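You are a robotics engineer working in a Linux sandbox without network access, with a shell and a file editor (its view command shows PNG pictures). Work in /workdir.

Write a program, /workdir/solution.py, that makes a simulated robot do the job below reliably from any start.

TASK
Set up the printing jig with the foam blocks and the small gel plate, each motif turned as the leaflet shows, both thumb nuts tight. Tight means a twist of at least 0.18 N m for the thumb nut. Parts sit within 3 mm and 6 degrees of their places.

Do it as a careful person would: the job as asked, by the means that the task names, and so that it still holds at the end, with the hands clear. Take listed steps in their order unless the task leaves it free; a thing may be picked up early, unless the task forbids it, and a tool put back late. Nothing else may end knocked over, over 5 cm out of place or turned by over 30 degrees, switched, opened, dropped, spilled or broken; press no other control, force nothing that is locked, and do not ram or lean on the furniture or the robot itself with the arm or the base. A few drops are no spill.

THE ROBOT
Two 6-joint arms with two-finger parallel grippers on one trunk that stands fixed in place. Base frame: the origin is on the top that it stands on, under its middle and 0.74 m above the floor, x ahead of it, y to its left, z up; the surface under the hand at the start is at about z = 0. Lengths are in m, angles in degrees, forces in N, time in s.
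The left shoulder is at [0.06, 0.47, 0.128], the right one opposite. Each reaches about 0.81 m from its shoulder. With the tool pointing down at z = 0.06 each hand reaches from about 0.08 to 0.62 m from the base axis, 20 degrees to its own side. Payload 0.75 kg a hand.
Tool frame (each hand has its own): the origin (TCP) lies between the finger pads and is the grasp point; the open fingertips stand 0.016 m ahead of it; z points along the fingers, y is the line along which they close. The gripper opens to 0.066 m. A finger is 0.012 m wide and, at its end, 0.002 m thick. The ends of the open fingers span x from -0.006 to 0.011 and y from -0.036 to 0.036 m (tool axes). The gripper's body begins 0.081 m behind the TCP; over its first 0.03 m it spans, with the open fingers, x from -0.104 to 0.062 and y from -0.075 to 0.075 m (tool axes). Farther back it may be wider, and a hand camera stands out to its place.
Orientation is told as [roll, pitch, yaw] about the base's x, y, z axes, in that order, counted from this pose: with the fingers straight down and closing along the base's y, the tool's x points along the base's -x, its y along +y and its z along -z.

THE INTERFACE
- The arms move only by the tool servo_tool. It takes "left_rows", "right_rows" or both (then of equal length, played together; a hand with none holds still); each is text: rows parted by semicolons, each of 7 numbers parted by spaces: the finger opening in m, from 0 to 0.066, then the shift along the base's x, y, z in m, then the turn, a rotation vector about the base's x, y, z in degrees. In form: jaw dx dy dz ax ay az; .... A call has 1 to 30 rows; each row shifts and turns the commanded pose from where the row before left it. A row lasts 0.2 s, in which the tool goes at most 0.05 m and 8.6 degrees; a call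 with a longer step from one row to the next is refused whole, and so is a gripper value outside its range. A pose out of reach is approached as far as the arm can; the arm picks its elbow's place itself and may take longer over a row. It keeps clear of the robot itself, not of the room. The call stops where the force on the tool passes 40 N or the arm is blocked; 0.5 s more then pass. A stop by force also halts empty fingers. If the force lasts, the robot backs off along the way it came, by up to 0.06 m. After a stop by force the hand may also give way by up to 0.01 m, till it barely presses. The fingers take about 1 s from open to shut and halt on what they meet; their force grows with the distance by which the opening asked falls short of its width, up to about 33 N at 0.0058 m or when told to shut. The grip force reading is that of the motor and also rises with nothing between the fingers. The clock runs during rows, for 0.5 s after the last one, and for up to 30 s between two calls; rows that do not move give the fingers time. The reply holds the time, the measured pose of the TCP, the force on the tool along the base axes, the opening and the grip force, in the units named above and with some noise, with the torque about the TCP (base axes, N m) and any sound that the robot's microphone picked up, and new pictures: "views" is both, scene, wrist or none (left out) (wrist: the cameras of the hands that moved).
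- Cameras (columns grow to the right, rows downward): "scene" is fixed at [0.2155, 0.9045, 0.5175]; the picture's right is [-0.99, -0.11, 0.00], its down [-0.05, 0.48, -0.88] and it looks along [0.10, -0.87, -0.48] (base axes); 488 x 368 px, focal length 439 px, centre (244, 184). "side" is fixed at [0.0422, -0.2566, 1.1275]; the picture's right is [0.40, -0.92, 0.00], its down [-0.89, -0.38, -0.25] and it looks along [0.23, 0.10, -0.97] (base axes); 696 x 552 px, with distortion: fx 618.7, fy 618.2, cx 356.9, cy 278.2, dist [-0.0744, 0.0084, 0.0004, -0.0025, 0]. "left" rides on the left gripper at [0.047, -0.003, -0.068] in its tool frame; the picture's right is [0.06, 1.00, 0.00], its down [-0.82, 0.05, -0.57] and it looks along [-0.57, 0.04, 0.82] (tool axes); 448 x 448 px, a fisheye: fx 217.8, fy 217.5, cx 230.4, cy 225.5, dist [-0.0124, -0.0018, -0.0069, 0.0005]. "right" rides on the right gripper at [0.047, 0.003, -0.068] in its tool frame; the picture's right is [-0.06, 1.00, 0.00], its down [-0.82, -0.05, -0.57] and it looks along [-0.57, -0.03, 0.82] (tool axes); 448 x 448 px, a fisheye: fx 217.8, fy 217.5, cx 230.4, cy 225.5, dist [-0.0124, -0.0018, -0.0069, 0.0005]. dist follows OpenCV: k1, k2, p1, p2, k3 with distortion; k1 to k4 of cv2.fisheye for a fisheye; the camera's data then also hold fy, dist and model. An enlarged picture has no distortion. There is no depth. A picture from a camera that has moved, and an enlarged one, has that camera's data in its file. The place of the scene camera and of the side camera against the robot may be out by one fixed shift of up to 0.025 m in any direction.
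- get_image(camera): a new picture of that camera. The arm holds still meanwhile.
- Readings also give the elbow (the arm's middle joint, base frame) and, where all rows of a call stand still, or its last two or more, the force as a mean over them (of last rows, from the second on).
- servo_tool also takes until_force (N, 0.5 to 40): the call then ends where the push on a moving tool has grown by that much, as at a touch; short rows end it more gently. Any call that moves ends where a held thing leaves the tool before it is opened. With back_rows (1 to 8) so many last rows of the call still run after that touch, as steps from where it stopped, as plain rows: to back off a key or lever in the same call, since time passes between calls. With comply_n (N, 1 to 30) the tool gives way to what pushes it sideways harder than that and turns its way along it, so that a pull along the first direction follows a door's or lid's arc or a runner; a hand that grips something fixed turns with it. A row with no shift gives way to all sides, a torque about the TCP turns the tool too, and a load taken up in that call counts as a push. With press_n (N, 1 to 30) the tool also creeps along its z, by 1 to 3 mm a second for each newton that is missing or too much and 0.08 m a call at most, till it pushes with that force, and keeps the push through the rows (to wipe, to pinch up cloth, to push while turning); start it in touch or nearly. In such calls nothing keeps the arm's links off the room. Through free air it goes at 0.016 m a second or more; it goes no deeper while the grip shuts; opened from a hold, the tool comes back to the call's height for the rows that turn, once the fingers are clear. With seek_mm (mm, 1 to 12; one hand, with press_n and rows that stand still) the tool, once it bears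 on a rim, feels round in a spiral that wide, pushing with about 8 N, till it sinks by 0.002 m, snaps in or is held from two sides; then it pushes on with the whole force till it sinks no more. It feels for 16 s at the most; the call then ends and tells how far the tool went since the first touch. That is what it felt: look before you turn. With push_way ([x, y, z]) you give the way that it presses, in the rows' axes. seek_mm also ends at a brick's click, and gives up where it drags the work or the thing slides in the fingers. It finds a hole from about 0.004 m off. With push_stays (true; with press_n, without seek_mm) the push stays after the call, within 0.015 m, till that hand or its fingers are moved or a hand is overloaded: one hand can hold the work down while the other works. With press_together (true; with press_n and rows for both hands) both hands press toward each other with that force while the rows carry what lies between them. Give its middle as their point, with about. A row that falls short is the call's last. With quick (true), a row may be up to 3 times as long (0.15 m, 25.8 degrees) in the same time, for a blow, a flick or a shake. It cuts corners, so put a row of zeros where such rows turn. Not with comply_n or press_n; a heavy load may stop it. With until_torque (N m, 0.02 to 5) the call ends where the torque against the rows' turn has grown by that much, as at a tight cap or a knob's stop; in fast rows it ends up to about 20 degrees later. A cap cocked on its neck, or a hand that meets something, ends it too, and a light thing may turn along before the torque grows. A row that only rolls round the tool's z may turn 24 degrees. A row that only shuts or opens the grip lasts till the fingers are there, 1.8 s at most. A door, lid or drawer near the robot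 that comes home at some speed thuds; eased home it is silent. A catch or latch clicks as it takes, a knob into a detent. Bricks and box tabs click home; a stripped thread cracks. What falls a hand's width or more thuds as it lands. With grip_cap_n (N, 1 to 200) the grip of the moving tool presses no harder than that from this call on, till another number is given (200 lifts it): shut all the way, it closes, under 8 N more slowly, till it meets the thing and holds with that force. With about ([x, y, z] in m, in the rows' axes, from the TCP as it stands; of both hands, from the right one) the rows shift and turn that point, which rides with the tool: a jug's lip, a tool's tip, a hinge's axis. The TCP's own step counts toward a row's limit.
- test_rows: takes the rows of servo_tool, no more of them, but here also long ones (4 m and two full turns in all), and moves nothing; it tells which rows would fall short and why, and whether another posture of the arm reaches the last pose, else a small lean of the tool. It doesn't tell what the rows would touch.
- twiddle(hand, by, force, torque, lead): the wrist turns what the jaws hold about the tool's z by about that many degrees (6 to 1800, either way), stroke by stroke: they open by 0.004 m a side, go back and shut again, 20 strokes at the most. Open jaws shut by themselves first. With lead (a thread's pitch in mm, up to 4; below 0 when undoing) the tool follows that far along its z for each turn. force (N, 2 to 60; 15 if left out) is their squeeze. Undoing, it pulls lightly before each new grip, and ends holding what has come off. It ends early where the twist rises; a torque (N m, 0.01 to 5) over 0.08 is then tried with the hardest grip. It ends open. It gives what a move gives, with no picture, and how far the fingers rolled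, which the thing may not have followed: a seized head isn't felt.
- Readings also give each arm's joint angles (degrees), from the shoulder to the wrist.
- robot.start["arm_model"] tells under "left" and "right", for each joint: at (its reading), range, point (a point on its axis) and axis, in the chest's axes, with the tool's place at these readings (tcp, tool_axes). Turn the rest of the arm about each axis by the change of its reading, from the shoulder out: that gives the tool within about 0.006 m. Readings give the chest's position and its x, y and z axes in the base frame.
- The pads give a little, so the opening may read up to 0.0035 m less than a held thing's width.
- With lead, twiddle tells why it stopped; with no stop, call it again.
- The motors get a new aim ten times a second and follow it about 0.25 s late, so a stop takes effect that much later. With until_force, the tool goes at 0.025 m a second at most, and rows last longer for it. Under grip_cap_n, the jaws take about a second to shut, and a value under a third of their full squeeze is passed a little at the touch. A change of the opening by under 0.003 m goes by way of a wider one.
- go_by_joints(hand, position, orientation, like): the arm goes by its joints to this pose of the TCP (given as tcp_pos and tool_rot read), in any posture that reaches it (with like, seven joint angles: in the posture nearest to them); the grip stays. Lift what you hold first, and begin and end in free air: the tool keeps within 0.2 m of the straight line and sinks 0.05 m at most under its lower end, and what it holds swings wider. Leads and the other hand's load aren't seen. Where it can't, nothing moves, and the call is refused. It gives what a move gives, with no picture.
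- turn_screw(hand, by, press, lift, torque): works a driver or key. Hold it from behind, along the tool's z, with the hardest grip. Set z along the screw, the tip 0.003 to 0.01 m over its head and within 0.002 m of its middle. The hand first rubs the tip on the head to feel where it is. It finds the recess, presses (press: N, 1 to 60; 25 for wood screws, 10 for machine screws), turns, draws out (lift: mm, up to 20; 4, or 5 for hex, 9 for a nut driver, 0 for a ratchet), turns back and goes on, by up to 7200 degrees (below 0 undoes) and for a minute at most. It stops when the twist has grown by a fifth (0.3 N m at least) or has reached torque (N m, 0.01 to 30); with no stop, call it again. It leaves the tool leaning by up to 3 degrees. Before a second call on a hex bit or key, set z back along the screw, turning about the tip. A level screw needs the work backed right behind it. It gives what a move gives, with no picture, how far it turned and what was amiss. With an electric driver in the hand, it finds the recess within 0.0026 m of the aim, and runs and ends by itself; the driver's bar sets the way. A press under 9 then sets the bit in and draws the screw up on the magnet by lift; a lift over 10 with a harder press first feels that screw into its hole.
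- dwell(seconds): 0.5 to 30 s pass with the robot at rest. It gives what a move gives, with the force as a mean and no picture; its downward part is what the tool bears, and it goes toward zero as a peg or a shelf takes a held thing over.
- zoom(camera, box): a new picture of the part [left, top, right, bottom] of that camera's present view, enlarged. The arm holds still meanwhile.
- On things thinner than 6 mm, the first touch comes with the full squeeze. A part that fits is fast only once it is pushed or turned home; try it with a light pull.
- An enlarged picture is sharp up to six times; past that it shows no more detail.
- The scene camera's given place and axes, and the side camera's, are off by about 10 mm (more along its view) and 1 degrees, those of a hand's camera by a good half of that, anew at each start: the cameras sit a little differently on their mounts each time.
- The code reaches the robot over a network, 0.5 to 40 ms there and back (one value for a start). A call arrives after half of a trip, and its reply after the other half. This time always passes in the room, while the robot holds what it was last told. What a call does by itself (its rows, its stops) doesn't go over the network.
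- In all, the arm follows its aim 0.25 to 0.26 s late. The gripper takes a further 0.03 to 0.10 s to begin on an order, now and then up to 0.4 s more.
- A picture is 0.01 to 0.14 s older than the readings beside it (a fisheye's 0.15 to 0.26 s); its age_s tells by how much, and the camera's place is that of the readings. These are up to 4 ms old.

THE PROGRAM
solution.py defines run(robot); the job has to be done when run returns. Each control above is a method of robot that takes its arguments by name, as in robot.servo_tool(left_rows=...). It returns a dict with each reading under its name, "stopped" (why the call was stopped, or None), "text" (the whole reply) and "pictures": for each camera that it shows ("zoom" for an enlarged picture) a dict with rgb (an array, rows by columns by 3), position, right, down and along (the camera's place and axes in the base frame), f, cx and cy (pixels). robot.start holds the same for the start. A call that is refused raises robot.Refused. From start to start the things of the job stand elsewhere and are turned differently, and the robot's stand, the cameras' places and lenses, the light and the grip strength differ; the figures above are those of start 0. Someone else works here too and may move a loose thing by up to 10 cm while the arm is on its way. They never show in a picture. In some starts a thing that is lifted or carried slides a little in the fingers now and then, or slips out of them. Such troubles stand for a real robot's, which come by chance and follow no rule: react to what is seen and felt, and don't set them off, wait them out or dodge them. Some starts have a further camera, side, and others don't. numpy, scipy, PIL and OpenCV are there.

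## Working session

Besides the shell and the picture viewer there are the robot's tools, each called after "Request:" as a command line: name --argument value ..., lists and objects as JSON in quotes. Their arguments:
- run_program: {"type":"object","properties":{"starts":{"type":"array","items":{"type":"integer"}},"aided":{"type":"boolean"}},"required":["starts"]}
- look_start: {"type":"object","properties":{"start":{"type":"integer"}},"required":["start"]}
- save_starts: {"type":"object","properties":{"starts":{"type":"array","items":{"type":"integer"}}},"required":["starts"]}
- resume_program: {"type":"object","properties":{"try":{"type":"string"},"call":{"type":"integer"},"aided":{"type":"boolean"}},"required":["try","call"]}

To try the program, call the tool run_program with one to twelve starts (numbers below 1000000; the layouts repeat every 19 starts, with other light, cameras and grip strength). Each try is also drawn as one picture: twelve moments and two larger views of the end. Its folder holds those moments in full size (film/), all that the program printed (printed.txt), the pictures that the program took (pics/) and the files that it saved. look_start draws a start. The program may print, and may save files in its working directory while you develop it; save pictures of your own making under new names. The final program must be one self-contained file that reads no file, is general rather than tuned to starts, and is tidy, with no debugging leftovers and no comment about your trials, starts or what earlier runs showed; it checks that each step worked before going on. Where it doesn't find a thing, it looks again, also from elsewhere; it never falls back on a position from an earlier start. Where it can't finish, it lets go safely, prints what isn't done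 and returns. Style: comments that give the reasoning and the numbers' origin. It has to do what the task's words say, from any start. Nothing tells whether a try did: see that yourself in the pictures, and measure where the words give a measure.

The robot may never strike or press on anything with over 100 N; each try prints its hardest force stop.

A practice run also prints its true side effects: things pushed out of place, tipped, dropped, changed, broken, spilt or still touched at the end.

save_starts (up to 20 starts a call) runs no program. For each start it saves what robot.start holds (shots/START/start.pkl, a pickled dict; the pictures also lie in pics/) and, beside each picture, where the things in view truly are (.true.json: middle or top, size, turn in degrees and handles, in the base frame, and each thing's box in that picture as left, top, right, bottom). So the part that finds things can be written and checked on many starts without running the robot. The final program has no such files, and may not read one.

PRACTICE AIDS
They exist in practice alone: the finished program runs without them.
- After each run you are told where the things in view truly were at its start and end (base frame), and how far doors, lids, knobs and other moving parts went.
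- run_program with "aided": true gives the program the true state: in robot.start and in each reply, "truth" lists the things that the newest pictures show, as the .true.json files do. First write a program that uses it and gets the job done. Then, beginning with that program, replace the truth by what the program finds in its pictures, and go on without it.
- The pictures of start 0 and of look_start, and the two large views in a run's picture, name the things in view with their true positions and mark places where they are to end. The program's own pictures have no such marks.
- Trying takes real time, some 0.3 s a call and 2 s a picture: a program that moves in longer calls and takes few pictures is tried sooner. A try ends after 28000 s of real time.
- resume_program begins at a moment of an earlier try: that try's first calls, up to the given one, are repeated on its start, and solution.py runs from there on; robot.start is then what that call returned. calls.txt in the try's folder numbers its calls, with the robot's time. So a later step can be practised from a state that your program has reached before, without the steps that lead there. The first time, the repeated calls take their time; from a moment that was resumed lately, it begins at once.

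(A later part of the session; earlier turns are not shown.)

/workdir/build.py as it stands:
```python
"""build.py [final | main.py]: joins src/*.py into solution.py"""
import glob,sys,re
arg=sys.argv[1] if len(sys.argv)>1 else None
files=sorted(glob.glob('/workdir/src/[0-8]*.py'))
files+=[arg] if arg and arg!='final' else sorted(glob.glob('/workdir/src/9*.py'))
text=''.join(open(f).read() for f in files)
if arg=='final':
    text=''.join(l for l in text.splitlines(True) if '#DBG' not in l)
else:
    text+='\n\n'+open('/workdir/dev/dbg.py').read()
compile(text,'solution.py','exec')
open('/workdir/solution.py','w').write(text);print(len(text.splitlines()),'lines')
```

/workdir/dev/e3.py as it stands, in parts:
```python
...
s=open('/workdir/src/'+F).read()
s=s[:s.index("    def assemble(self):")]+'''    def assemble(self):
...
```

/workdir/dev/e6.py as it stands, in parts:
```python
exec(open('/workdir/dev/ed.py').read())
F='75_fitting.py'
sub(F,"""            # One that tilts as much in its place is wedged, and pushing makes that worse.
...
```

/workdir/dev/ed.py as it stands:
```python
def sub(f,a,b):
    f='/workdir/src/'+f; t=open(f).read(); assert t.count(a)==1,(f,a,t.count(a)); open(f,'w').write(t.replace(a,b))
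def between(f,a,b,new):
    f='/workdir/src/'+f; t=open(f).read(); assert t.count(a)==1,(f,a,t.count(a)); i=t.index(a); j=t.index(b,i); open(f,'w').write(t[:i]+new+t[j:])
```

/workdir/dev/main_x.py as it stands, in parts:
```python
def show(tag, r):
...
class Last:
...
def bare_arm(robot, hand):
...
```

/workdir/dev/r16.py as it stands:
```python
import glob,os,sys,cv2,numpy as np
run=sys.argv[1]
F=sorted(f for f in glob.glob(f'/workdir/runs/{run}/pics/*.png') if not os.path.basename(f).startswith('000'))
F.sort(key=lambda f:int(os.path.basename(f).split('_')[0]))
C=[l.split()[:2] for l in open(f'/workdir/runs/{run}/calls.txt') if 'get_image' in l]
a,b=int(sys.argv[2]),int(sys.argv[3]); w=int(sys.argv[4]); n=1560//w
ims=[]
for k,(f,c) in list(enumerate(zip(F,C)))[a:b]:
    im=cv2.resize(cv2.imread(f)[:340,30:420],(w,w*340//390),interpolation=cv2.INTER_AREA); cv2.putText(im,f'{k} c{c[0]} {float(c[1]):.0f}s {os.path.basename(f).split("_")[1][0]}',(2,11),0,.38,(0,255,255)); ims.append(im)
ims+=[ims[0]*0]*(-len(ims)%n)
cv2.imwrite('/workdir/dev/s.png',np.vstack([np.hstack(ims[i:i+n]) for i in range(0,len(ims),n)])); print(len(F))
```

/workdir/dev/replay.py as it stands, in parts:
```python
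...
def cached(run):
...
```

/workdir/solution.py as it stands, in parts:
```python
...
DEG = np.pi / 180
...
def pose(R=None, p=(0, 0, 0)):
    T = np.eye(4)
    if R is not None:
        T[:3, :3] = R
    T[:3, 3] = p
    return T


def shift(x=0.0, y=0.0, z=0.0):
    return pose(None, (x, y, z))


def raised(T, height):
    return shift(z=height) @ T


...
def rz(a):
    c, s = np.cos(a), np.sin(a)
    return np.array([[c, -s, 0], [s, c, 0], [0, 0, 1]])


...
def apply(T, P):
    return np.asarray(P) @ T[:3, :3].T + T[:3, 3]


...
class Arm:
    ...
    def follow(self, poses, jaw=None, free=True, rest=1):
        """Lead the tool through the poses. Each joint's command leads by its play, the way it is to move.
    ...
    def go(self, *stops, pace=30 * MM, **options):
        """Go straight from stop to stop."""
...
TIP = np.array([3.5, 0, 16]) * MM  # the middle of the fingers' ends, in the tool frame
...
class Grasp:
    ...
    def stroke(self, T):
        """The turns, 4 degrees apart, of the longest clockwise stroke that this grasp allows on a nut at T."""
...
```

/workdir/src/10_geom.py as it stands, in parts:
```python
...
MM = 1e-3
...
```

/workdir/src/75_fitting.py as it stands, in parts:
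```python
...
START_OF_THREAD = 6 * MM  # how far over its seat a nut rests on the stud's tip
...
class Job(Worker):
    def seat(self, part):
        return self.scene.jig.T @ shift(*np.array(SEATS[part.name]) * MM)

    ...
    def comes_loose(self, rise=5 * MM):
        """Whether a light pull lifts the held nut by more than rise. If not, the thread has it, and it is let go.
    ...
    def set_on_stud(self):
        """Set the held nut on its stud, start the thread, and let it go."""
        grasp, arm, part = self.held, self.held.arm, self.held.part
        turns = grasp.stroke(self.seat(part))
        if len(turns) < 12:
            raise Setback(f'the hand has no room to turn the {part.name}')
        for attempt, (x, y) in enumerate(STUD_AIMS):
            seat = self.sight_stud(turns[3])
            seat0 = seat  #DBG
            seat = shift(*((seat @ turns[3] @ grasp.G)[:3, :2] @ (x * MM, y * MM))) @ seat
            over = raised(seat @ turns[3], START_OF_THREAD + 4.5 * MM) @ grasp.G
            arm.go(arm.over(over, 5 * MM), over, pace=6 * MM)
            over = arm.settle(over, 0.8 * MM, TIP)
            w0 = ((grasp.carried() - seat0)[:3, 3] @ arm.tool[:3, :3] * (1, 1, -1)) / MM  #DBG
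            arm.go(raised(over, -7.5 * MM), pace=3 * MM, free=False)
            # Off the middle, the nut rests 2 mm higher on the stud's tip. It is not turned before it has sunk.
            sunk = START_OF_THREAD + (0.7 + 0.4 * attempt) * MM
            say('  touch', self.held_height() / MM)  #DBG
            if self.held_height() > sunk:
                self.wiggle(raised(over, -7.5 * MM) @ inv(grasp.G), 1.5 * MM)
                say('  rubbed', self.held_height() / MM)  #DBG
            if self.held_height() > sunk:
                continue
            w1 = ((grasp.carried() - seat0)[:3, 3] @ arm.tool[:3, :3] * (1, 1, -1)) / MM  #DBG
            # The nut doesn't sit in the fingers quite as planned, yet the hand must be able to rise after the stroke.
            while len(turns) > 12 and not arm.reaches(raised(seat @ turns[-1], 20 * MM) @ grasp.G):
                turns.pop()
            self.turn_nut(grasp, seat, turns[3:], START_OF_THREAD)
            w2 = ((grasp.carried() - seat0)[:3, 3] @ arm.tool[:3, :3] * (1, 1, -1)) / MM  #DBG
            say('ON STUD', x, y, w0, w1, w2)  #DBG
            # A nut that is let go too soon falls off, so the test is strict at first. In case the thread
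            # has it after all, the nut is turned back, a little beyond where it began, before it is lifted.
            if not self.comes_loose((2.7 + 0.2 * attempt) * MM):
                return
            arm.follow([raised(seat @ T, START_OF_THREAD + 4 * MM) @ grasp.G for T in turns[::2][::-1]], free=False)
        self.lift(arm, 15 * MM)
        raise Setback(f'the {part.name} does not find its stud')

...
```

```bash
cd /workdir && ls runs/059_start128; cat log.sh; for d in runs/059_start*; do echo == $d; f=$(ls $d/*.txt | grep -v -E "calls|printed" | head -1); grep -hE "touch|rubbed|ON STUD|pull" $f | cut -c1-140 | tr '\n' '|' | sed 's/  */ /g'; echo; done
```

```text
calls.txt
film
film.png
log.pkl
pics
printed.txt
say.txt
solution.py
state_0_47.pkl
state_10_519.pkl
state_1_62.pkl
state_2_80.pkl
state_3_96.pkl
state_4_113.pkl
state_5_131.pkl
state_6_147.pkl
state_7_170.pkl
state_8_210.pkl
state_9_230.pkl
#!/bin/sh
# log.sh run_dir_prefix [grep -E pattern] [from call] [to call]
d=$(ls -d /workdir/runs/$1* | head -1)
[ -d /workdir/runs/$1 ] && d=/workdir/runs/$1
sed 's/np.float64//g; s/  */ /g; s/\[ /[/g; s/ \]/]/g' $d/say.txt | grep -E "${2:-.}" | awk -v a=${3:-0} -v b=${4:-99999} '{c=substr($1,2)+0; if(c>=a&&c<=b)print}' | cut -c1-170
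== runs/059_start128
[242 492s p62] touch 7.99|[243 496s p62] rubbed 8.10|[252 505s p64] touch 5.36|[257 511s p64] ON STUD -1.40 0 [-3.27 0.12 9.45] [-4.03 -0.55 4.65] [-0.64 1.78 3.2 ]|[258 512s p64] pull 0.25 w 23.40|[546 961s p86] touch 5.54|[560 977s p86] ON STUD -0.70 0 [-2.15 0.89 8.61] [ 0.56 -0.8 5.53] [ 2.29 -0.35 5.65]|[561 979s p86] pull 6.73 w 23.90|[570 997s p87] touch 6.22|[584 1013s p87] ON STUD -1.40 0 [-1.18 -0.97 10.28] [-1.08 -1.27 6.18] [-0.95 -0.39 3.86]|[585 1014s p87] pull 1.31 w 23.70|
== runs/059_start129
[233 456s p57] touch 5.94|[247 471s p57] ON STUD -0.70 0 [ 0.07 -0.53 10.54] [-0.2 1.18 5.94] [-1.03 1.5 4.82]|[248 472s p57] pull 2.01 w 23.20|[413 755s p68] touch 6.23|[427 771s p68] ON STUD -0.70 0 [-1.42 0.21 10.19] [ 0.63 -0.24 6.23] [-2.18 0.31 4.18]|[428 772s p68] pull 0.47 w 23.60|
== runs/059_start130
[270 550s p69] touch 5.69|[284 565s p69] ON STUD -0.70 0 [-0.76 0.39 10.95] [-1.14 1.28 5.68] [-1.07 0.76 4.57]|[285 566s p69] pull 0.41 w 23.80|[476 912s p84] touch 4.73|[482 919s p84] ON STUD -0.70 0 [-1.36 0.2 4.7 ] [-1.41 0.2 4.63] [-0.02 0.7 4.28]|[483 920s p84] pull 0.11 w 23.60|
== runs/059_start131
[231 458s p61] touch 4.34|[245 473s p61] ON STUD -0.70 0 [-1.24 0.41 10.81] [-0.96 -0.07 4.32] [-0.29 -0.6 3.47]|[246 474s p61] pull 0.16 w 23.50|[414 775s p72] touch 6.90|[415 778s p72] rubbed 7.02|[422 786s p73] touch 4.30|[436 802s p73] ON STUD -1.40 0 [-0.95 -0.53 12.97] [-1.09 0.03 4.25] [-0.75 -0.03 3.53]|[437 803s p73] pull 1.32 w 23.30|
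== runs/059_start132
[239 499s p60] touch 3.88|[253 514s p60] ON STUD -0.70 0 [-0.79 -0.3 10.41] [-0.41 1.24 3.88] [-1.08 0.69 1.54]|[254 515s p60] pull 0.63 w 23.80|[441 858s p81] touch 9.11|[442 862s p81] rubbed 4.91|[448 869s p81] ON STUD -0.70 0 [-1.23 0.44 10.1 ] [-2.45 -0.36 4.67] [-1.25 0.73 4.28]|[474 922s p87] touch 3.83|[478 926s p87] ON STUD -0.70 0 [-2.52 -0.58 11.51] [-1.2 -0.73 3.72] [-1.51 0.37 3.41]|[479 928s p87] pull -0.14 w 24.50|
== runs/059_start133
[265 555s p64] touch 7.12|[266 558s p64] rubbed 7.11|[273 566s p65] touch 5.30|[287 581s p65] ON STUD -1.40 0 [-1.27 -0.48 11.1 ] [-1.65 -1.53 5.24] [-1.06 -1.55 4.05]|[288 583s p65] pull 0.64 w 24.50|[470 896s p80] touch 7.28|[471 899s p80] rubbed 7.05|[478 907s p81] touch 5.04|[492 923s p81] ON STUD -1.40 0 [-1.56 -0.25 10.97] [-0.65 -1.42 5.01] [-0.61 -1.5 3.99]|[493 924s p81] pull 0.65 w 24.30|
== runs/059_start134
[235 458s p61] touch 6.48|[249 474s p61] ON STUD -0.70 0 [-0.36 0.51 10.51] [ 0.01 -0.16 6.48] [ 1.61 -1.19 4.17]|[250 475s p61] pull 0.37 w 24.20|[426 766s p72] touch 4.14|[440 781s p72] ON STUD -0.70 0 [ 0.8 -1.24 11.98] [-0.98 0.28 4.12] [-0.64 -0.94 3.11]|[441 783s p72] pull 0.23 w 24.50|
== runs/059_start135
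[257 537s p62] touch 7.19|[258 540s p62] rubbed 7.05|[265 548s p63] touch 5.41|[279 564s p63] ON STUD -1.40 0 [-1.74 -0.33 11.25] [ 0.06 -1.85 5.4 ] [ 0.29 -1.29 4.6 ]|[280 566s p63] pull 0.14 w 23.50|[440 827s p72] touch 6.69|[454 843s p72] ON STUD -0.70 0 [ 0.98 -0.64 11.04] [ 0.27 -2.18 6.69] [ 1.31 -1.71 5.65]|[455 844s p72] pull 0.51 w 23.30|
== runs/059_start136
[259 547s p61] touch 5.71|[263 552s p61] ON STUD -0.70 0 [-5.67 -1.52 11.93] [-2.46 -0.79 5.16] [-1.94 0.06 4.64]|[264 553s p61] pull 0.11 w 23.50|[580 1014s p86] touch 7.40|[581 1018s p86] rubbed 7.41|[588 1026s p87] touch 6.96|[637 1066s p87] ON STUD -1.40 0 [-1.2 -0.3 10.93] [-2.23 0.56 6.91] [-1.43 -2.26 4.89]|[638 1067s p87] pull 0.24 w 23.40|
== runs/059_start137
[262 567s p62] touch 7.24|[263 570s p62] rubbed 7.20|[268 577s p63] touch 5.03|[282 593s p63] ON STUD -1.40 0 [-1.68 -0.19 11.03] [-1.72 -1.02 5.06] [-1.43 -1.37 4.21]|[283 594s p63] pull 0.08 w 24.20|[444 864s p72] touch 8.46|[445 867s p72] rubbed 8.54|[451 874s p73] touch 6.56|[459 883s p73] ON STUD -1.40 0 [-1.43 -0.03 10.04] [-1.65 1.05 6.55] [-1.39 -1.8 5.57]|[460 884s p73] pull 0.28 w 23.50|
== runs/059_start138
[249 519s p62] touch 8.09|[250 523s p62] rubbed 8.46|[255 528s p63] touch 8.82|[256 532s p63] rubbed 7.03|[270 547s p63] ON STUD -1.40 0 [-1.77 -0.19 10.03] [-0.46 1.25 7.04] [-1.05 1.01 5.77]|[271 548s p63] pull 0.63 w 23.30|[437 829s p74] touch 6.28|[443 836s p74] ON STUD -0.70 0 [0.3 0.38 7.33] [-1.12 -0.67 6.26] [0.15 0.7 4.84]|[444 837s p74] pull 0.44 w 24.20|
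== runs/059_start139
[250 505s p66] touch 7.41|[251 509s p66] rubbed 5.21|[265 524s p66] ON STUD -0.70 0 [-0.07 -0.2 10.72] [ 0.9 -0.47 5.21] [1.16 0.18 4.23]|[266 526s p66] pull 0.35 w 23.40|[431 808s p77] touch 4.70|[437 814s p77] ON STUD -0.70 0 [-1.66 -0.27 7.89] [-1.92 0.16 4.54] [-0.11 1.59 4.34]|[438 816s p77] pull 0.20 w 23.80|
```

```bash
cd /workdir && cat > /tmp/e.py <<'EOF'
exec(open('/workdir/dev/ed.py').read())
sub('75_fitting.py', """            # Off the middle, the nut rests 2 mm higher on the stud's tip. It is not turned before it has sunk.
            sunk = START_OF_THREAD + (0.7 + 0.4 * attempt) * MM
""", """            # Off the middle, the nut rests 2 mm higher on the stud's tip. It is not turned before it has sunk.
            # The height may read a millimetre too great, so the test eases once the likeliest aims have failed it.
            sunk = START_OF_THREAD + 0.4 * max(1, attempt - 2) * MM
""")
EOF
python3 /tmp/e.py && python3 build.py final && python3 dev/lint.py; python3 dev/r16.py 061_start142 23 102 130; ls runs/061_start142/pics | wc -l
```

```text
2077 lines
undefined []
unused names ['_', 'cues']
unused defs ['__init__']
unused attrs []
local unused edges {'eye'}
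long []
501                    else -np.log(view.light / 0.42 + 0.01) / 0.5)
517     marks are the pattern's outlines (mm), each with the evidence due in it; later ones cover earlier ones."""
913         light = np.log(view.sample(view.light, uv, cv2.INTER_LINEAR) + 0.05)
triple blank 0 lines 2077
102
212
```

View /workdir/dev/s.png

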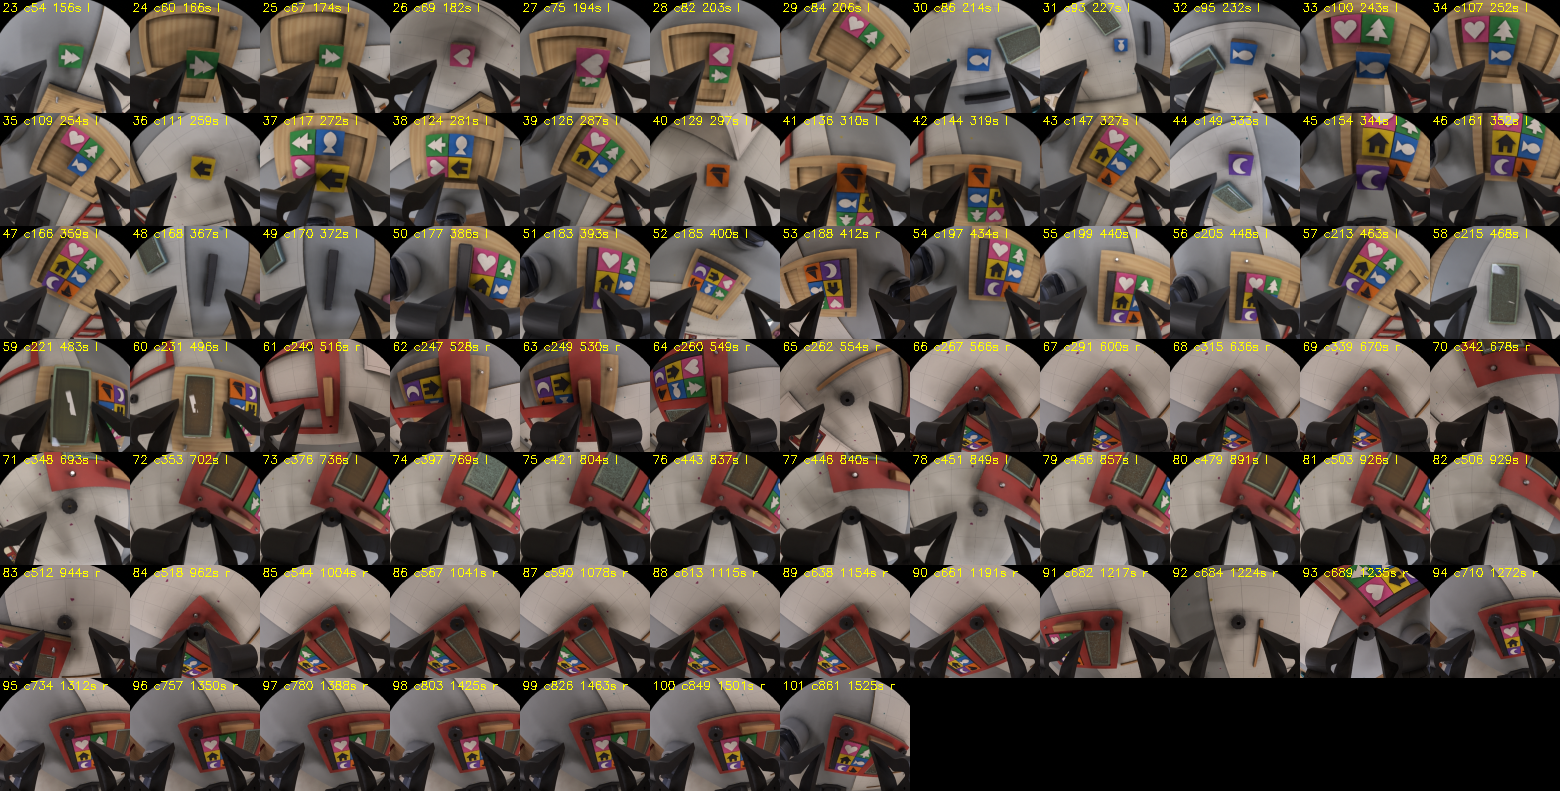

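```bash
cd /workdir && sed -n 264,296p runs/061_start142/calls.txt | cut -c1-260; ls runs/061_start142; head -c 1500 dev/replay.py
```

```text
264 557.8 s servo_tool
265 559.2 s servo_tool
266 565.7 s servo_tool
267 565.7 s get_image
268 568.0 s servo_tool
269 568.9 s servo_tool
270 569.8 s servo_tool
271 570.7 s servo_tool
272 572.0 s servo_tool
273 573.4 s servo_tool
274 574.5 s servo_tool
275 575.6 s servo_tool
276 576.8 s servo_tool
277 577.9 s servo_tool
278 579.0 s servo_tool
279 580.1 s servo_tool
280 581.3 s servo_tool
281 582.4 s servo_tool
282 583.5 s servo_tool
283 584.7 s servo_tool
284 585.8 s servo_tool
285 587.0 s servo_tool
286 587.7 s servo_tool
287 589.1 s servo_tool
288 595.6 s servo_tool
289 598.9 s servo_tool
290 600.5 s servo_tool
291 600.5 s get_image
292 602.8 s servo_tool
293 603.7 s servo_tool
294 604.6 s servo_tool
295 605.5 s servo_tool
296 606.9 s servo_tool
calls.txt
film
film.png
pics
printed.txt
solution.py
"""Rebuilds a Job from a run's saved pictures."""
exec(open('/workdir/dev/lib.py').read())
import json
def say(*a):
    if VERBOSE[0]: print('   ',*[f'{x:.2f}' if isinstance(x,float) else x for x in a])
VERBOSE=[False]
def pic(f):
    d=json.load(open(f[:-4]+'.json')); d['rgb']=cv2.imread(f)[:,:,::-1].copy(); return d
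def pics(run): return {int(os.path.basename(f).split('_')[0]):f for f in glob.glob(f'/workdir/runs/{run}/pics/*.png') if not os.path.basename(f).startswith('000')}
class Replay:
    def __init__(s,run):
        n=int(run.split('start')[1]); s.start=start_of(n); s.files=[f for _,f in sorted(pics(run).items())]
    def get_image(s,camera):
        f=s.files.pop(0); assert camera in f,(camera,f); s.last=f; return {'pictures':{camera:pic(f)}}
def _follow(self,poses,jaw=None,free=True,rest=1):
    self.q=joints_at(self.hand,poses[-1])-self.offsets
Arm.follow=_follow
def job_of(run):
    job=Job(Replay(run)); job.survey(); job.run=run; return job
def see(job,n,width=0.0658):
    f=pics(job.run)[n]; arm=job.arms['right' in f]; job.robot.files=[f]; arm.width=width; v=arm.look(); v.arm=arm; return v
def cached(run):
    f=f'/workdir/dev/cache_{run}.pkl'
    if not os.path.exists(f):
        job=job_of(run); pickle.dump(([(a.offsets,a.mount,a.white) for a in job.arms],job.scene.board,{n:p.T for n,p in job.scene.parts.items()}),open(f,'wb'))
    A,b,P=pickle.load(open(f,'rb')); job=Job(Replay(run)); job.run=run
    for a,x in zip(job.arms,A): a.offsets,a.mount,a.white=x
  
```

```bash
cd /workdir && cat dev/y_base.py dev/main_x.py build.py; grep -n "def held_height" -A22 src/*.py | cut -c1-170; grep -n "def check_hold" -A32 src/*.py | cut -c1-170
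```

```text
def show(tag, r):
    t = r.get('truth', [])
    n = min((x for x in t if 'nut' in x['name']), key=lambda x: np.linalg.norm(np.subtract(x['centre'], r['right_tcp_pos'])), default=None)
    j = [x for x in t if 'jig' in x['name']]
    mm = lambda v: ' '.join('%.1f' % (1000 * a) for a in v)
    m0 = lambda v: ' '.join('%.0f' % (1000 * a) for a in v)
    R = Rotation.from_euler('xyz', r['right_tool_rot'], degrees=True).as_matrix() @ DOWN
    with open('say.txt', 'a') as f:
        print(tag, '| tip', mm(r['right_tcp_pos'] + R @ TIP), '|', *r['right_tool_rot'], '| F', *r['right_ft_force'], '| w', mm([r['right_grip_width']]), '| nut', m0(n['centre']), 'rel %.0f' % ((n['yaw'] - r['right_tool_rot'][2]) % 360), 'tilt', n['tilt'], m0(n['foot_top_z']), '| jig', j and m0(j[0]['centre']), j and j[0]['yaw'], r.get('stopped') and 'STOP' or '', *[l for l in r['text'].splitlines() if 'heard' in l], file=f)
    return n


class Last:
    def __init__(self, robot):
        self.robot, self.start, self.reply = robot, robot.start, robot.start
    def servo_tool(self, **kw):
        self.reply = self.robot.servo_tool(**kw)
        return self.reply


def bare_arm(robot, hand):
    a = Arm.__new__(Arm)
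    a.robot, a.hand, a.jaw = robot, hand, 0.0
    a.offsets = pickle.load(open('/workdir/dev/cache_061_start151.pkl', 'rb'))[0][1][0]
    a.note(robot.start)
    a.command, a.unsure = a.standstill(), True
    return a


def show(tag, r):
    t = r.get('truth', [])
    n = min((x for x in t if 'nut' in x['name']), key=lambda x: np.linalg.norm(np.subtract(x['centre'], r['right_tcp_pos'])), default=None)
    j = [x for x in t if 'jig' in x['name']]
    mm = lambda v: ' '.join('%.1f' % (1000 * a) for a in v)
    m0 = lambda v: ' '.join('%.0f' % (1000 * a) for a in v)
    R = Rotation.from_euler('xyz', r['right_tool_rot'], degrees=True).as_matrix() @ DOWN
    with open('say.txt', 'a') as f:
        print(tag, '| tip', mm(r['right_tcp_pos'] + R @ TIP), '|', *r['right_tool_rot'], '| F', *r['right_ft_force'], '| w', mm([r['right_grip_width']]), '| nut', m0(n['centre']), 'rel %.0f' % ((n['yaw'] - r['right_tool_rot'][2]) % 360), 'tilt', n['tilt'], m0(n['foot_top_z']), '| jig', j and m0(j[0]['centre']), j and j[0]['yaw'], r.get('stopped') and 'STOP' or '', *[l for l in r['text'].splitlines() if 'heard' in l], file=f)
    return n


class Last:
    def __init__(self, robot):
        self.robot, self.start, self.reply = robot, robot.start, robot.start
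    def servo_tool(self, **kw):
        self.reply = self.robot.servo_tool(**kw)
        return self.reply


def bare_arm(robot, hand):
    a = Arm.__new__(Arm)
    a.robot, a.hand, a.jaw = robot, hand, 0.0
    a.offsets = pickle.load(open('/workdir/dev/cache_061_start151.pkl', 'rb'))[0][1][0]
    a.note(robot.start)
    a.command, a.unsure = a.standstill(), True
    return a


def run(robot):
    L = Last(robot)
    arm = bare_arm(L, 'right')
    show('start', robot.start)
    T0 = arm.tool
    c = apply(T0, TIP)
    for k in range(8):
        try:
            arm.follow([shift(*c) @ pose(rz(-(24 * k + a) * DEG)) @ shift(*-c) @ T0 for a in (8, 16, 24)], free=False, rest=0)
        except Setback:
            show('stop', L.reply)
            break
        show(f'turn {24 * k + 24}', L.reply)
"""build.py [final | main.py]: joins src/*.py into solution.py"""
import glob,sys,re
arg=sys.argv[1] if len(sys.argv)>1 else None
files=sorted(glob.glob('/workdir/src/[0-8]*.py'))
files+=[arg] if arg and arg!='final' else sorted(glob.glob('/workdir/src/9*.py'))
text=''.join(open(f).read() for f in files)
if arg=='final':
    text=''.join(l for l in text.splitlines(True) if '#DBG' not in l)
else:
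    text+='\n\n'+open('/workdir/dev/dbg.py').read()
compile(text,'solution.py','exec')
open('/workdir/solution.py','w').write(text);print(len(text.splitlines()),'lines')
src/75_fitting.py:115:    def held_height(self):
src/75_fitting.py-116-        return self.misplacement(self.held.part, self.held.carried())[5]
src/75_fitting.py-117-
src/75_fitting.py-118-    def take_aim(self, step):
src/75_fitting.py-119-        """Bring the held part to this step from its seat, and see there how it sits and where the jig stands."""
src/75_fitting.py-120-        grasp, arm, part = self.held, self.held.arm, self.held.part
src/75_fitting.py-121-        for _ in range(3):
src/75_fitting.py-122-            self.travel(arm, self.seat(part) @ step @ grasp.G)
src/75_fitting.py-123-            view = arm.look()
src/75_fitting.py-124-            self.check_hold(view)
src/75_fitting.py-125-            self.find_jig(arm, view)
src/75_fitting.py-126-            off = untwist(inv(self.seat(part) @ step) @ grasp.carried())
src/75_fitting.py-127-            if np.linalg.norm(off[3:]) < 6 * MM and np.linalg.norm(off[:3]) < 3 * DEG:
src/75_fitting.py-128-                return
src/75_fitting.py-129-        self.travel(arm, self.seat(part) @ step @ grasp.G)
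src/75_fitting.py-130-
src/75_fitting.py-131-    def lead_in(self, turn):
src/75_fitting.py-132-        """Lead the held part along its way in. Returns how far over its seat the fingers let it get."""
src/75_fitting.py-133-        grasp, arm, part = self.held, self.held.arm, self.held.part
src/75_fitting.py-134-        way = [waypoint(*point) @ turn for point in WAYS_IN[part.name]]
src/75_fitting.py-135-        self.take_aim(way[0])
src/75_fitting.py-136-        seat = self.seat(part)
src/75_fitting.py-137-        drop = grasp.drop(seat @ turn, 9.5 * MM)
src/70_moves.py:246:    def check_hold(self, view):
src/70_moves.py-247-        """See how the part sits in the fingers. It can tilt only about the line along which they close."""
src/70_moves.py-248-        grasp, part = self.held, self.held.part
src/70_moves.py-249-        if grasp.arm.width < grasp.width - 6 * MM:
src/70_moves.py-250-            raise Setback(f'the {part.name} slipped out of the fingers')
src/70_moves.py-251-        doubt = spread(1, 2, 2.5, 2.5)
src/70_moves.py-252-        doubt[:2] += (1 if part.name in NUTS else 5) * DEG * np.abs(grasp.G[:2, 1])
src/70_moves.py-253-        found = part.refine(view, grasp.carried(), doubt, (), 8)
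src/70_moves.py-254-        slid = untwist(inv(grasp.carried()) @ found.T)  #DBG
src/70_moves.py-255-        say('hold', part.name, found.seen, found.share, slid[:3] / DEG, slid[3:] / MM, 'tip in part', apply(inv(found.T) @ grasp.arm.tool, TIP) / MM, 
src/70_moves.py-256-        log('hold', part.name, grasp.carried(), (found.T, found.seen, found.share))  #DBG
src/70_moves.py-257-        part.T, grasp.G = found.T, inv(found.T) @ grasp.arm.tool
src/70_moves.py-258-
src/70_moves.py-259-    def set_down(self, spot):
src/70_moves.py-260-        grasp, arm = self.held, self.held.arm
src/70_moves.py-261-        self.travel(arm, raised(spot, 20 * MM) @ grasp.G)
src/70_moves.py-262-        self.check_hold(arm.look())
src/70_moves.py-263-        arm.go(raised(spot, min(grasp.drop(spot), 8 * MM) - 1.5 * MM) @ grasp.G, pace=6 * MM, free=False)
src/70_moves.py-264-        self.let_go(arm, grasp.width + 12 * MM)
src/70_moves.py-265-        grasp.part.T = spot
src/70_moves.py-266-
src/70_moves.py-267-    def free_hand(self):
src/70_moves.py-268-        """After a setback: put down what the hand still holds, or find what it has lost."""
src/70_moves.py-269-        grasp = self.held
src/70_moves.py-270-        if grasp is None:
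src/70_moves.py-271-            return
src/70_moves.py-272-        arm, part = grasp.arm, grasp.part
src/70_moves.py-273-        arm.grip(0)
src/70_moves.py-274-        if arm.width < grasp.width - 6 * MM:
src/70_moves.py-275-            near, part.T, self.held = arm.tool[:2, 3], None, None
src/70_moves.py-276-            self.seek(part, near)
src/70_moves.py-277-            return
src/70_moves.py-278-        if part.name in NUTS and self.scene.floating(part, grasp.carried()) < 4 * MM:
```

```bash
cd /workdir && python3 - <<'EOF'
import cv2,glob,numpy as np
fs=[glob.glob(f'runs/061_start142/pics/{n:03d}_*.png')[0] for n in (66,67,68,69,72,73,74,75,76,79,80,81,84,93)]
ims=[]
for f in fs:
    im=cv2.imread(f)[150:310,150:310]
    im=cv2.resize(im,None,fx=2,fy=2,interpolation=cv2.INTER_CUBIC)
    im=(255*(im/255.)**0.6).astype(np.uint8)
    cv2.putText(im,f.split('/')[-1][:5],(3,14),0,0.5,(0,255,255),1)
    ims.append(im)
ims.append(ims[0]*0)
cv2.imwrite('dev/s.png',np.vstack([np.hstack(ims[i:i+5]) for i in (0,5,10)]))
EOF
```

```text
Traceback (most recent call last):
  File "<stdin>", line 2, in <module>
IndexError: list index out of range
```

View /workdir/dev/s.png

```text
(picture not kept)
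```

```bash
cd /workdir && cp solution.py dev/solution_next.py && ls runs/061_start142/pics | sed -n 140,146p && time python3 - <<'EOF'
exec(open('/workdir/dev/replay.py').read())
job=cached('061_start142')
print(job.scene.jig.T)
EOF
sed -i 's/cache_061_start151/cache_061_start142/' dev/y_base.py
cat dev/y_base.py > dev/main_x.py
cat >> dev/main_x.py <<'EOF'


def run(robot):
    L = Last(robot)
    arm = bare_arm(L, 'right')
    with open('say.txt', 'a') as f:
        print([x for x in robot.start['truth'] if 'jig' in x['name'] or 'nut' in x['name']], file=f)
    show('start', robot.start)
    T0 = arm.command
    c = apply(arm.tool, TIP)
    T0 = raised(arm.tool, -2 * MM)
    for k in range(13):
        try:
            arm.follow([shift(*c) @ pose(rz(-(24 * k + a) * DEG)) @ shift(*-c) @ T0 for a in (8, 16, 24)], free=False, rest=0)
        except Setback:
            show('stop', L.reply)
            break
        show(f'turn {24 * k + 24}', L.reply)
    arm.go(raised(arm.tool, 7 * MM), pace=3 * MM, free=False)
    show('pulled', L.reply)
EOF
python3 build.py dev/main_x.py
```

```text
300_right.png
305_right.json
305_right.png
330_right.json
330_right.png
355_right.json
355_right.png
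[[ 0.96  0.29  0.    0.22]
 [-0.29  0.96  0.   -0.07]
 [ 0.    0.    1.    0.03]
 [ 0.    0.    0.    1.  ]]
2242 lines
real	0m51.904s
user	0m51.124s
sys	0m1.007s
```

Request:
resume_program --try "061_start142" --call 272 --aided true

```text
start 142: the program ran to its end; ended at 588 s after 14 calls; force stops 0; side effects: pj nut0 is still touched; picture: runs/064_start142/film.png
truly, at the start (base frame, m): printing jig middle [0.211, -0.068, 0.025], turned -17.0 degrees; pink heart block middle [0.426, 0.073, 0.017], turned -166.0 degrees; green tree block middle [0.165, 0.123, 0.011], turned -83.0 degrees; yellow house block middle [0.308, 0.165, 0.017], turned 144.0 degrees; blue fish block middle [0.486, 0.358, 0.017], turned -14.0 degrees; purple moon block middle [0.279, 0.376, 0.017], turned 71.0 degrees; orange boat block middle [0.542, 0.208, 0.017], turned 31.0 degrees; black lock bar middle [0.478, 0.461, 0.01], turned 86.0 degrees; small gel plate middle [0.383, 0.332, 0.017], turned -71.0 degrees; red paper frame middle [0.384, -0.31, 0.027], turned -90.0 degrees; thumb nut middle [0.426, -0.161, 0.014], turned -150.0 degrees; thumb nut middle [0.305, -0.457, 0.014], turned 87.0 degrees; white work board middle [0.473, -0.048, 0.007], turned -90.0 degrees; leaflet middle [0.622, -0.048, 0.139], turned -90.0 degrees
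truly, at the end (base frame, m): printing jig middle [0.211, -0.068, 0.025], turned -17.0 degrees; pink heart block middle [0.165, -0.023, 0.029], turned -17.0 degrees; green tree block middle [0.203, -0.035, 0.029], turned -17.0 degrees; yellow house block middle [0.153, -0.061, 0.029], turned -17.0 degrees; blue fish block middle [0.191, -0.073, 0.029], turned -17.0 degrees; purple moon block middle [0.142, -0.1, 0.029], turned -17.0 degrees; orange boat block middle [0.179, -0.112, 0.029], turned -17.0 degrees; black lock bar middle [0.126, -0.055, 0.028], turned -17.0 degrees; small gel plate middle [0.264, -0.096, 0.029], turned 163.0 degrees; red paper frame middle [0.211, -0.068, 0.041], turned -17.0 degrees; thumb nut middle [0.309, -0.022, 0.05], turned 45.0 degrees; thumb nut middle [0.305, -0.457, 0.014], turned 87.0 degrees; white work board middle [0.473, -0.048, 0.007], turned -90.0 degrees; folded teal t-shirt middle [0.292, 0.686, 0.03], turned -89.0 degrees; folded teal t-shirt middle [0.298, 0.692, 0.01], turned -91.0 degrees; leaflet middle [0.622, -0.048, 0.139], turned -90.0 degrees
```

```bash
cd /workdir && cat runs/064*/say.txt | cut -c1-1200; cp dev/solution_next.py solution.py
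```

```text
[{'name': 'printing jig', 'centre': [0.211, -0.068, 0.025], 'size': [0.22, 0.182, 0.038], 'yaw': -17.0, 'tilt': 0, 'foot_top_z': [0.006, 0.044]}, {'name': 'thumb nut', 'centre': [0.309, -0.023, 0.05], 'size': [0.026, 0.024, 0.016], 'yaw': 0.0, 'tilt': 0, 'foot_top_z': [0.042, 0.058]}, {'name': 'thumb nut', 'centre': [0.305, -0.457, 0.014], 'size': [0.026, 0.024, 0.016], 'yaw': 87.0, 'tilt': 0, 'foot_top_z': [0.006, 0.022]}]
start | tip 310.2 -24.8 52.8 | -0.3 -2.0 -146.6 | F -3.1 -5.4 1.2 | w 24.3 | nut 309 -23 50 rel 147 tilt 0 42 58 | jig 211 -68 25 -17.0 
turn 24 | tip 310.0 -25.1 52.7 | 0.1 -2.5 -170.2 | F -0.2 -0.7 14.2 | w 23.8 | nut 309 -23 50 rel 146 tilt 0 42 58 | jig 211 -68 25 -17.0 
turn 48 | tip 310.0 -25.4 52.4 | 0.4 -2.4 165.9 | F 2.8 2.4 12.8 | w 23.8 | nut 309 -23 50 rel 145 tilt 0 42 58 | jig 211 -68 25 -17.0 
turn 72 | tip 310.0 -25.6 52.4 | 0.8 -2.4 142.1 | F 0.3 -0.5 15.4 | w 23.8 | nut 309 -23 50 rel 145 tilt 0 42 58 | jig 211 -68 25 -17.0 
turn 96 | tip 309.7 -25.7 52.1 | 1.2 -2.3 118.1 | F -0.9 -1.7 15.8 | w 23.8 | nut 309 -23 50 rel 145 tilt 0 42 58 | jig 211 -68 25 -17.0 
turn 120 | tip 309.5 -25.5 51.8 | 1.5 -1.9 93.8 | F -1.1 -3.4 16.1 | w 23.8 | nut 309 -23 50 rel 144 tilt 0 42 58 | jig 211 -68 25 -17.0 
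turn 144 | tip 309.3 -25.6 51.6 | 1.6 -1.7 69.9 | F 0.3 -0.2 14.2 | w 23.7 | nut 309 -23 50 rel 144 tilt 0 42 58 | jig 211 -68 25 -17.0 
turn 168 | tip 309.5 -25.2 51.5 | 1.2 -1.4 46.1 | F -2.4 -5.6 13.5 | w 23.7 | nut 309 -22 49 rel 144 tilt 0 41 57 | jig 211 -68 25 -17.0 
turn 192 | tip 309.0 -25.2 51.2 | 0.9 -1.1 22.2 | F -4.4 -6.7 13.0 | w 23.7 | nut 309 -22 49 rel 144 tilt 0 41 57 | jig 212 -68 25 -17.0 
turn 216 | tip 309.3 -24.9 51.2 | 0.5 -1.2 -2.0 | F -3.6 -6.5 12.2 | w 23.7 | nut 309 -22 49 rel 144 tilt 0 41 57 | jig 212 -68 25 -17.0 
turn 240 | tip 309.4 -24.7 51.3 | 0.5 -1.2 -26.3 | F -6.9 -8.9 8.9 | w 23.7 | nut 309 -22 49 rel 143 tilt 0 41 57 | jig 212 -68 25 -17.0 
turn 264 | tip 309.3 -24.7 51.1 | 0.0 -1.3 -50.1 | F -6.7 -9.0 7.3 | w 23.7 | nut 309 -22 49 rel 143 tilt 0 41 57 | jig 212 -68 25 -17.0 
turn 288 | tip 309.1 -24.7 50.7 | 0.0 -1.6 -73.8 | F -5.3 -9.0 8.9 | w 23.7 | nut 309 -22 49 rel 143 tilt 0 41 57 | jig 212 -68 25 -17.0 
turn 312 | tip 309.7 -24.5 50.9 | -0.2 -2.1 -98.0 | F -1.4 -1.6 12.8 | w 23.7 | nut 309 -22 49 rel 143 tilt 0 41 57 | jig 212 -68 25 -17.0 
pulled | tip 309.6 -24.6 51.4 | 0.4 -2.4 -98.3 | F -0.5 0.3 -4.9 | w 23.7 | nut 309 -22 50 rel 143 tilt 0 42 58 | jig 211 -68 25 -17.0 
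```

```bash
cd /workdir && cat dev/y_base.py > dev/main_x.py
cat >> dev/main_x.py <<'EOF'


def run(robot):
    L = Last(robot)
    arm = bare_arm(L, 'right')
    show('start', robot.start)
    T0 = arm.tool
    c = apply(arm.tool, TIP)
    arm.go(raised(arm.tool, 7 * MM), pace=3 * MM, free=False)
    show('pulled', L.reply)
    with open('say.txt', 'a') as f:
        print([x for x in L.reply['truth'] if 'jig' in x['name'] or 'nut' in x['name']], file=f)
    T0 = raised(T0, 5 * MM)
    for k in range(7):
        arm.follow([shift(*c) @ pose(rz((48 * k + a) * DEG)) @ shift(*-c) @ T0 for a in (8, 16, 24, 32, 40, 48)], free=False, rest=0)
        show(f'back {48 * k + 48}', L.reply)
EOF
python3 build.py dev/main_x.py
```

```text
2238 lines
```

Request:
resume_program --try "061_start142" --call 286 --aided true

```text
start 142: the program ran to its end; ended at 601 s after 8 calls; force stops 0; side effects: pj nut0 is still touched; picture: runs/065_start142/film.png
truly, at the start (base frame, m): printing jig middle [0.211, -0.068, 0.025], turned -17.0 degrees; pink heart block middle [0.426, 0.073, 0.017], turned -166.0 degrees; green tree block middle [0.165, 0.123, 0.011], turned -83.0 degrees; yellow house block middle [0.308, 0.165, 0.017], turned 144.0 degrees; blue fish block middle [0.486, 0.358, 0.017], turned -14.0 degrees; purple moon block middle [0.279, 0.376, 0.017], turned 71.0 degrees; orange boat block middle [0.542, 0.208, 0.017], turned 31.0 degrees; black lock bar middle [0.478, 0.461, 0.01], turned 86.0 degrees; small gel plate middle [0.383, 0.332, 0.017], turned -71.0 degrees; red paper frame middle [0.384, -0.31, 0.027], turned -90.0 degrees; thumb nut middle [0.426, -0.161, 0.014], turned -150.0 degrees; thumb nut middle [0.305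, -0.457, 0.014], turned 87.0 degrees; white work board middle [0.473, -0.048, 0.007], turned -90.0 degrees; leaflet middle [0.622, -0.048, 0.139], turned -90.0 degrees
truly, at the end (base frame, m): printing jig middle [0.211, -0.069, 0.025], turned -17.0 degrees; pink heart block middle [0.165, -0.024, 0.029], turned -17.0 degrees; green tree block middle [0.203, -0.035, 0.029], turned -17.0 degrees; yellow house block middle [0.153, -0.062, 0.029], turned -17.0 degrees; blue fish block middle [0.191, -0.073, 0.029], turned -17.0 degrees; purple moon block middle [0.141, -0.1, 0.029], turned -17.0 degrees; orange boat block middle [0.179, -0.112, 0.029], turned -17.0 degrees; black lock bar middle [0.126, -0.055, 0.028], turned -17.0 degrees; small gel plate middle [0.264, -0.096, 0.029], turned 163.0 degrees; red paper frame middle [0.211, -0.068, 0.041], turned -17.0 degrees; thumb nut middle [0.309, -0.023, 0.051], turned 15.0 degrees; thumb nut middle [0.305, -0.457, 0.014], turned 87.0 degrees; white work board middle [0.473, -0.048, 0.007], turned -90.0 degrees; folded teal t-shirt middle [0.292, 0.686, 0.03], turned -89.0 degrees; folded teal t-shirt middle [0.298, 0.692, 0.01], turned -91.0 degrees; leaflet middle [0.622, -0.048, 0.139], turned -90.0 degrees
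```

```bash
cd /workdir && cat runs/065*/say.txt | cut -c1-700; cp dev/solution_next.py solution.py
```

```text
start | tip 309.7 -24.5 51.7 | -1.0 -1.4 -102.8 | F -2.1 -3.7 -0.2 | w 24.1 | nut 309 -23 49 rel 144 tilt 0 41 57 | jig 211 -69 25 -17.0 
pulled | tip 308.9 -24.8 53.6 | -1.1 -1.6 -103.2 | F -1.8 -1.9 -6.6 | w 24.1 | nut 308 -23 51 rel 144 tilt 1 42 59 | jig 211 -69 25 -17.0 
[{'name': 'printing jig', 'centre': [0.211, -0.069, 0.025], 'size': [0.22, 0.182, 0.038], 'yaw': -17.0, 'tilt': 1, 'foot_top_z': [0.004, 0.046]}, {'name': 'thumb nut', 'centre': [0.308, -0.023, 0.051], 'size': [0.026, 0.024, 0.016], 'yaw': 41.0, 'tilt': 1, 'foot_top_z': [0.042, 0.059]}, {'name': 'thumb nut', 'centre': [0.305, -0.457, 0.014], 'size': [0.026, 0.024, 0.016], 'yaw': 87.0, 'tilt': 0, 'foot_top_z': [0.006, 0.022]}]
back 48 | tip 308.6 -24.9 53.3 | -1.3 -0.7 -56.0 | F -3.4 -2.4 -2.3 | w 24.1 | nut 308 -23 50 rel 144 tilt 1 42 58 | jig 211 -69 25 -17.0 
back 96 | tip 308.8 -25.6 52.2 | -0.7 0.1 -7.6 | F 3.1 8.1 0.9 | w 24.1 | nut 309 -23 49 rel 144 tilt 0 41 57 | jig 211 -69 25 -17.0 
back 144 | tip 308.9 -26.3 52.2 | 0.2 0.2 40.4 | F 0.2 2.1 6.0 | w 24.1 | nut 309 -23 49 rel 144 tilt 0 41 57 | jig 211 -69 25 -17.0 
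back 192 | tip 309.6 -26.3 52.4 | 0.9 -0.7 88.0 | F -2.8 -4.7 2.9 | w 24.1 | nut 309 -23 50 rel 143 tilt 0 42 58 | jig 211 -69 25 -17.0 
back 240 | tip 309.9 -26.0 52.4 | 0.5 -1.6 136.1 | F 3.2 4.3 -0.1 | w 24.1 | nut 309 -23 50 rel 143 tilt 0 42 58 | jig 211 -69 25 -17.0 
back 288 | tip 310.3 -25.4 52.6 | -0.1 -2.1 -175.8 | F 3.1 6.9 5.3 | w 24.1 | nut 309 -23 50 rel 143 tilt 0 42 58 | jig 211 -69 25 -17.0 
back 336 | tip 309.8 -25.0 54.4 | -1.0 -1.8 -127.6 | F -1.2 -2.4 0.5 | w 24.1 | nut 309 -23 51 rel 143 tilt 0 43 59 | jig 211 -69 25 -17.0 
```

```bash
cd /workdir && grep -h "] pull" runs/04[1-9]_*/say.txt runs/05*/say.txt runs/03[1-4]*/say.txt 2>/dev/null | awk '{print $5}' | sort -g | tr '\n' ' '; echo; grep -n "class Worker" -A22 src/70_moves.py; grep -n "failed" src/*.py | cut -c1-170
```

```text
-0.14 -0.13 -0.08 -0.06 -0.04 -0.04 -0.02 -0.01 0.00 0.02 0.02 0.04 0.04 0.07 0.07 0.08 0.08 0.09 0.10 0.10 0.10 0.11 0.11 0.11 0.11 0.11 0.11 0.11 0.13 0.14 0.15 0.15 0.15 0.16 0.18 0.19 0.19 0.20 0.20 0.20 0.20 0.20 0.20 0.21 0.21 0.22 0.22 0.22 0.22 0.23 0.23 0.23 0.24 0.24 0.24 0.24 0.24 0.25 0.25 0.25 0.25 0.26 0.26 0.26 0.27 0.28 0.28 0.28 0.28 0.29 0.29 0.30 0.30 0.30 0.30 0.31 0.31 0.31 0.32 0.33 0.33 0.33 0.33 0.35 0.36 0.37 0.37 0.38 0.39 0.39 0.41 0.42 0.42 0.42 0.43 0.43 0.44 0.44 0.44 0.44 0.44 0.45 0.46 0.47 0.47 0.47 0.48 0.48 0.49 0.49 0.49 0.51 0.52 0.52 0.53 0.53 0.54 0.54 0.55 0.56 0.56 0.58 0.58 0.60 0.60 0.62 0.63 0.63 0.63 0.64 0.65 0.65 0.68 0.68 0.69 0.70 0.71 0.74 0.76 0.83 0.83 0.95 0.99 1.01 1.04 1.08 1.12 1.13 1.20 1.20 1.23 1.31 1.32 1.39 1.46 1.49 1.54 1.54 1.61 1.61 1.64 1.65 2.01 2.08 2.09 2.35 2.49 2.54 2.79 2.88 3.07 3.32 3.57 3.68 3.99 4.24 4.57 5.20 5.21 5.60 5.62 5.71 5.93 6.33 6.61 6.61 6.70 6.73 6.81 6.82 6.90 6.98 6.98 7.21 7.22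 7.23 7.52 7.52 7.55 7.71 7.71 7.81 7.83 7.89 8.01 8.12 8.36 8.51 8.52 8.81 9.80 
12:class Worker:
13-    """The two arms at the table. One works at a time, while the other waits out of the way."""
14-
15-    def __init__(self, robot):
16-        self.robot, self.scene = robot, Scene()
17-        self.arms = [Arm(robot, hand) for hand in ('left', 'right')]
18-        self.busy = list(self.arms)
19-        self.chosen = None  # the latest Grasp that was planned
20-        self.held = self.source = None  # the Grasp in which the working hand holds a part, and where that lay
21-
22-    def use(self, arm):
23-        for other in self.busy:
24-            if other is not arm:
25-                self.travel(other, PARK[other.hand], OPEN)
26-        self.busy = [arm] if arm else []
27-
28-    def room_at(self, arm, T, jaw=None):
29-        """The room that the arm and its load have at a tool pose."""
30-        if not self.held:
31-            return self.scene.arm_room(arm, T, OPEN if jaw is None else max(jaw, arm.width))
32-        part = self.held.part
33-        load = apply(T @ inv(self.held.G), part.hull)
34-        # A part may have been moved unseen, so loads keep over the height of the parts anyway.
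src/50_parts.py:23:    """A loose thing. T is its last known pose, or None; failed are the grasps that did not get it home.
src/50_parts.py:33:        self.hull, self.T, self.failed = shape.points(15 * MM), None, []
src/50_parts.py:92:        if self.tumbled and self.failed and not believed:  # only a mishap turns a block over
src/65_plan.py:66:        """The cost of being like grasps that have failed on this part."""
src/65_plan.py:67:        return sum(5 * (1 + (self.turn == failed.turn) * (1 + 2 * (self.pitch == failed.pitch)))
src/65_plan.py:68:                   for failed in self.part.failed if failed.arm is self.arm)
src/75_fitting.py:310:            # The height may read a millimetre too great, so the test eases once the likeliest aims have failed it.
src/75_fitting.py:437:            part.failed += [self.chosen] if self.chosen else []
```

```bash
cd /workdir && cat > /tmp/e.py <<'EOF'
exec(open('/workdir/dev/ed.py').read())
sub('75_fitting.py', """        turns = grasp.stroke(self.seat(part))
        if len(turns) < 12:
""", """        turns, undone = grasp.stroke(self.seat(part)), 0
        if len(turns) < 12:
""")
sub('75_fitting.py', """            if not self.comes_loose((2.7 + 0.2 * attempt) * MM):
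                return
""", """            if not self.comes_loose(min(3 + undone, 5) * MM):
                return
            undone += 1
""")
sub('75_fitting.py', """        Of the pull of 7 mm, a loose nut follows 4 or more; a fast one, which lifts the jig's corner, mostly under 2.\"\"\"""",
"""        Of the pull of 7 mm, a loose nut follows 4 or more; a fast one, which lifts the jig's corner, seldom over 3.\"\"\"""")
EOF
python3 /tmp/e.py && python3 build.py final && python3 dev/lint.py && diff dev/solution_061.py solution.py; cp solution.py dev/solution_066.py
```

```text
2078 lines
undefined []
unused names ['_', 'cues']
unused defs ['__init__']
unused attrs []
local unused edges {'eye'}
long []
501                    else -np.log(view.light / 0.42 + 0.01) / 0.5)
517     marks are the pattern's outlines (mm), each with the evidence due in it; later ones cover earlier ones."""
913         light = np.log(view.sample(view.light, uv, cv2.INTER_LINEAR) + 0.05)
triple blank 0 lines 2078
1842,1843c1842,1844
<             # One that tilts as much in its place is wedged, and pushing makes that worse.
<             wedged = part.name in BLOCKS and tilt > (19 if off[3:5] @ rise > 2 * MM * tilt else 10) * DEG
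---
>             # One that tilts as much in its place, and so stands high, is wedged; pushing makes that worse.
>             riding = off[3:5] @ rise > 2 * MM * tilt
>             wedged = part.name in BLOCKS and high > 2 * MM and tilt > (19 if riding else 10) * DEG
1904c1905
<         Of the pull of 7 mm, a loose nut follows 4 or more; a fast one, which lifts the jig's corner, mostly under 2."""
---
>         Of the pull of 7 mm, a loose nut follows 4 or more; a fast one, which lifts the jig's corner, seldom over 3."""
1916c1917
<         turns = grasp.stroke(self.seat(part))
---
>         turns, undone = grasp.stroke(self.seat(part)), 0
1927c1928,1929
<             sunk = START_OF_THREAD + (0.7 + 0.4 * attempt) * MM
---
>             # The height may read a millimetre too great, so the test eases once the likeliest aims have failed it.
>             sunk = START_OF_THREAD + 0.4 * max(1, attempt - 2) * MM
1938c1940
<             if not self.comes_loose((2.7 + 0.2 * attempt) * MM):
---
>             if not self.comes_loose(min(3 + undone, 5) * MM):
1939a1942
>             undone += 1
```

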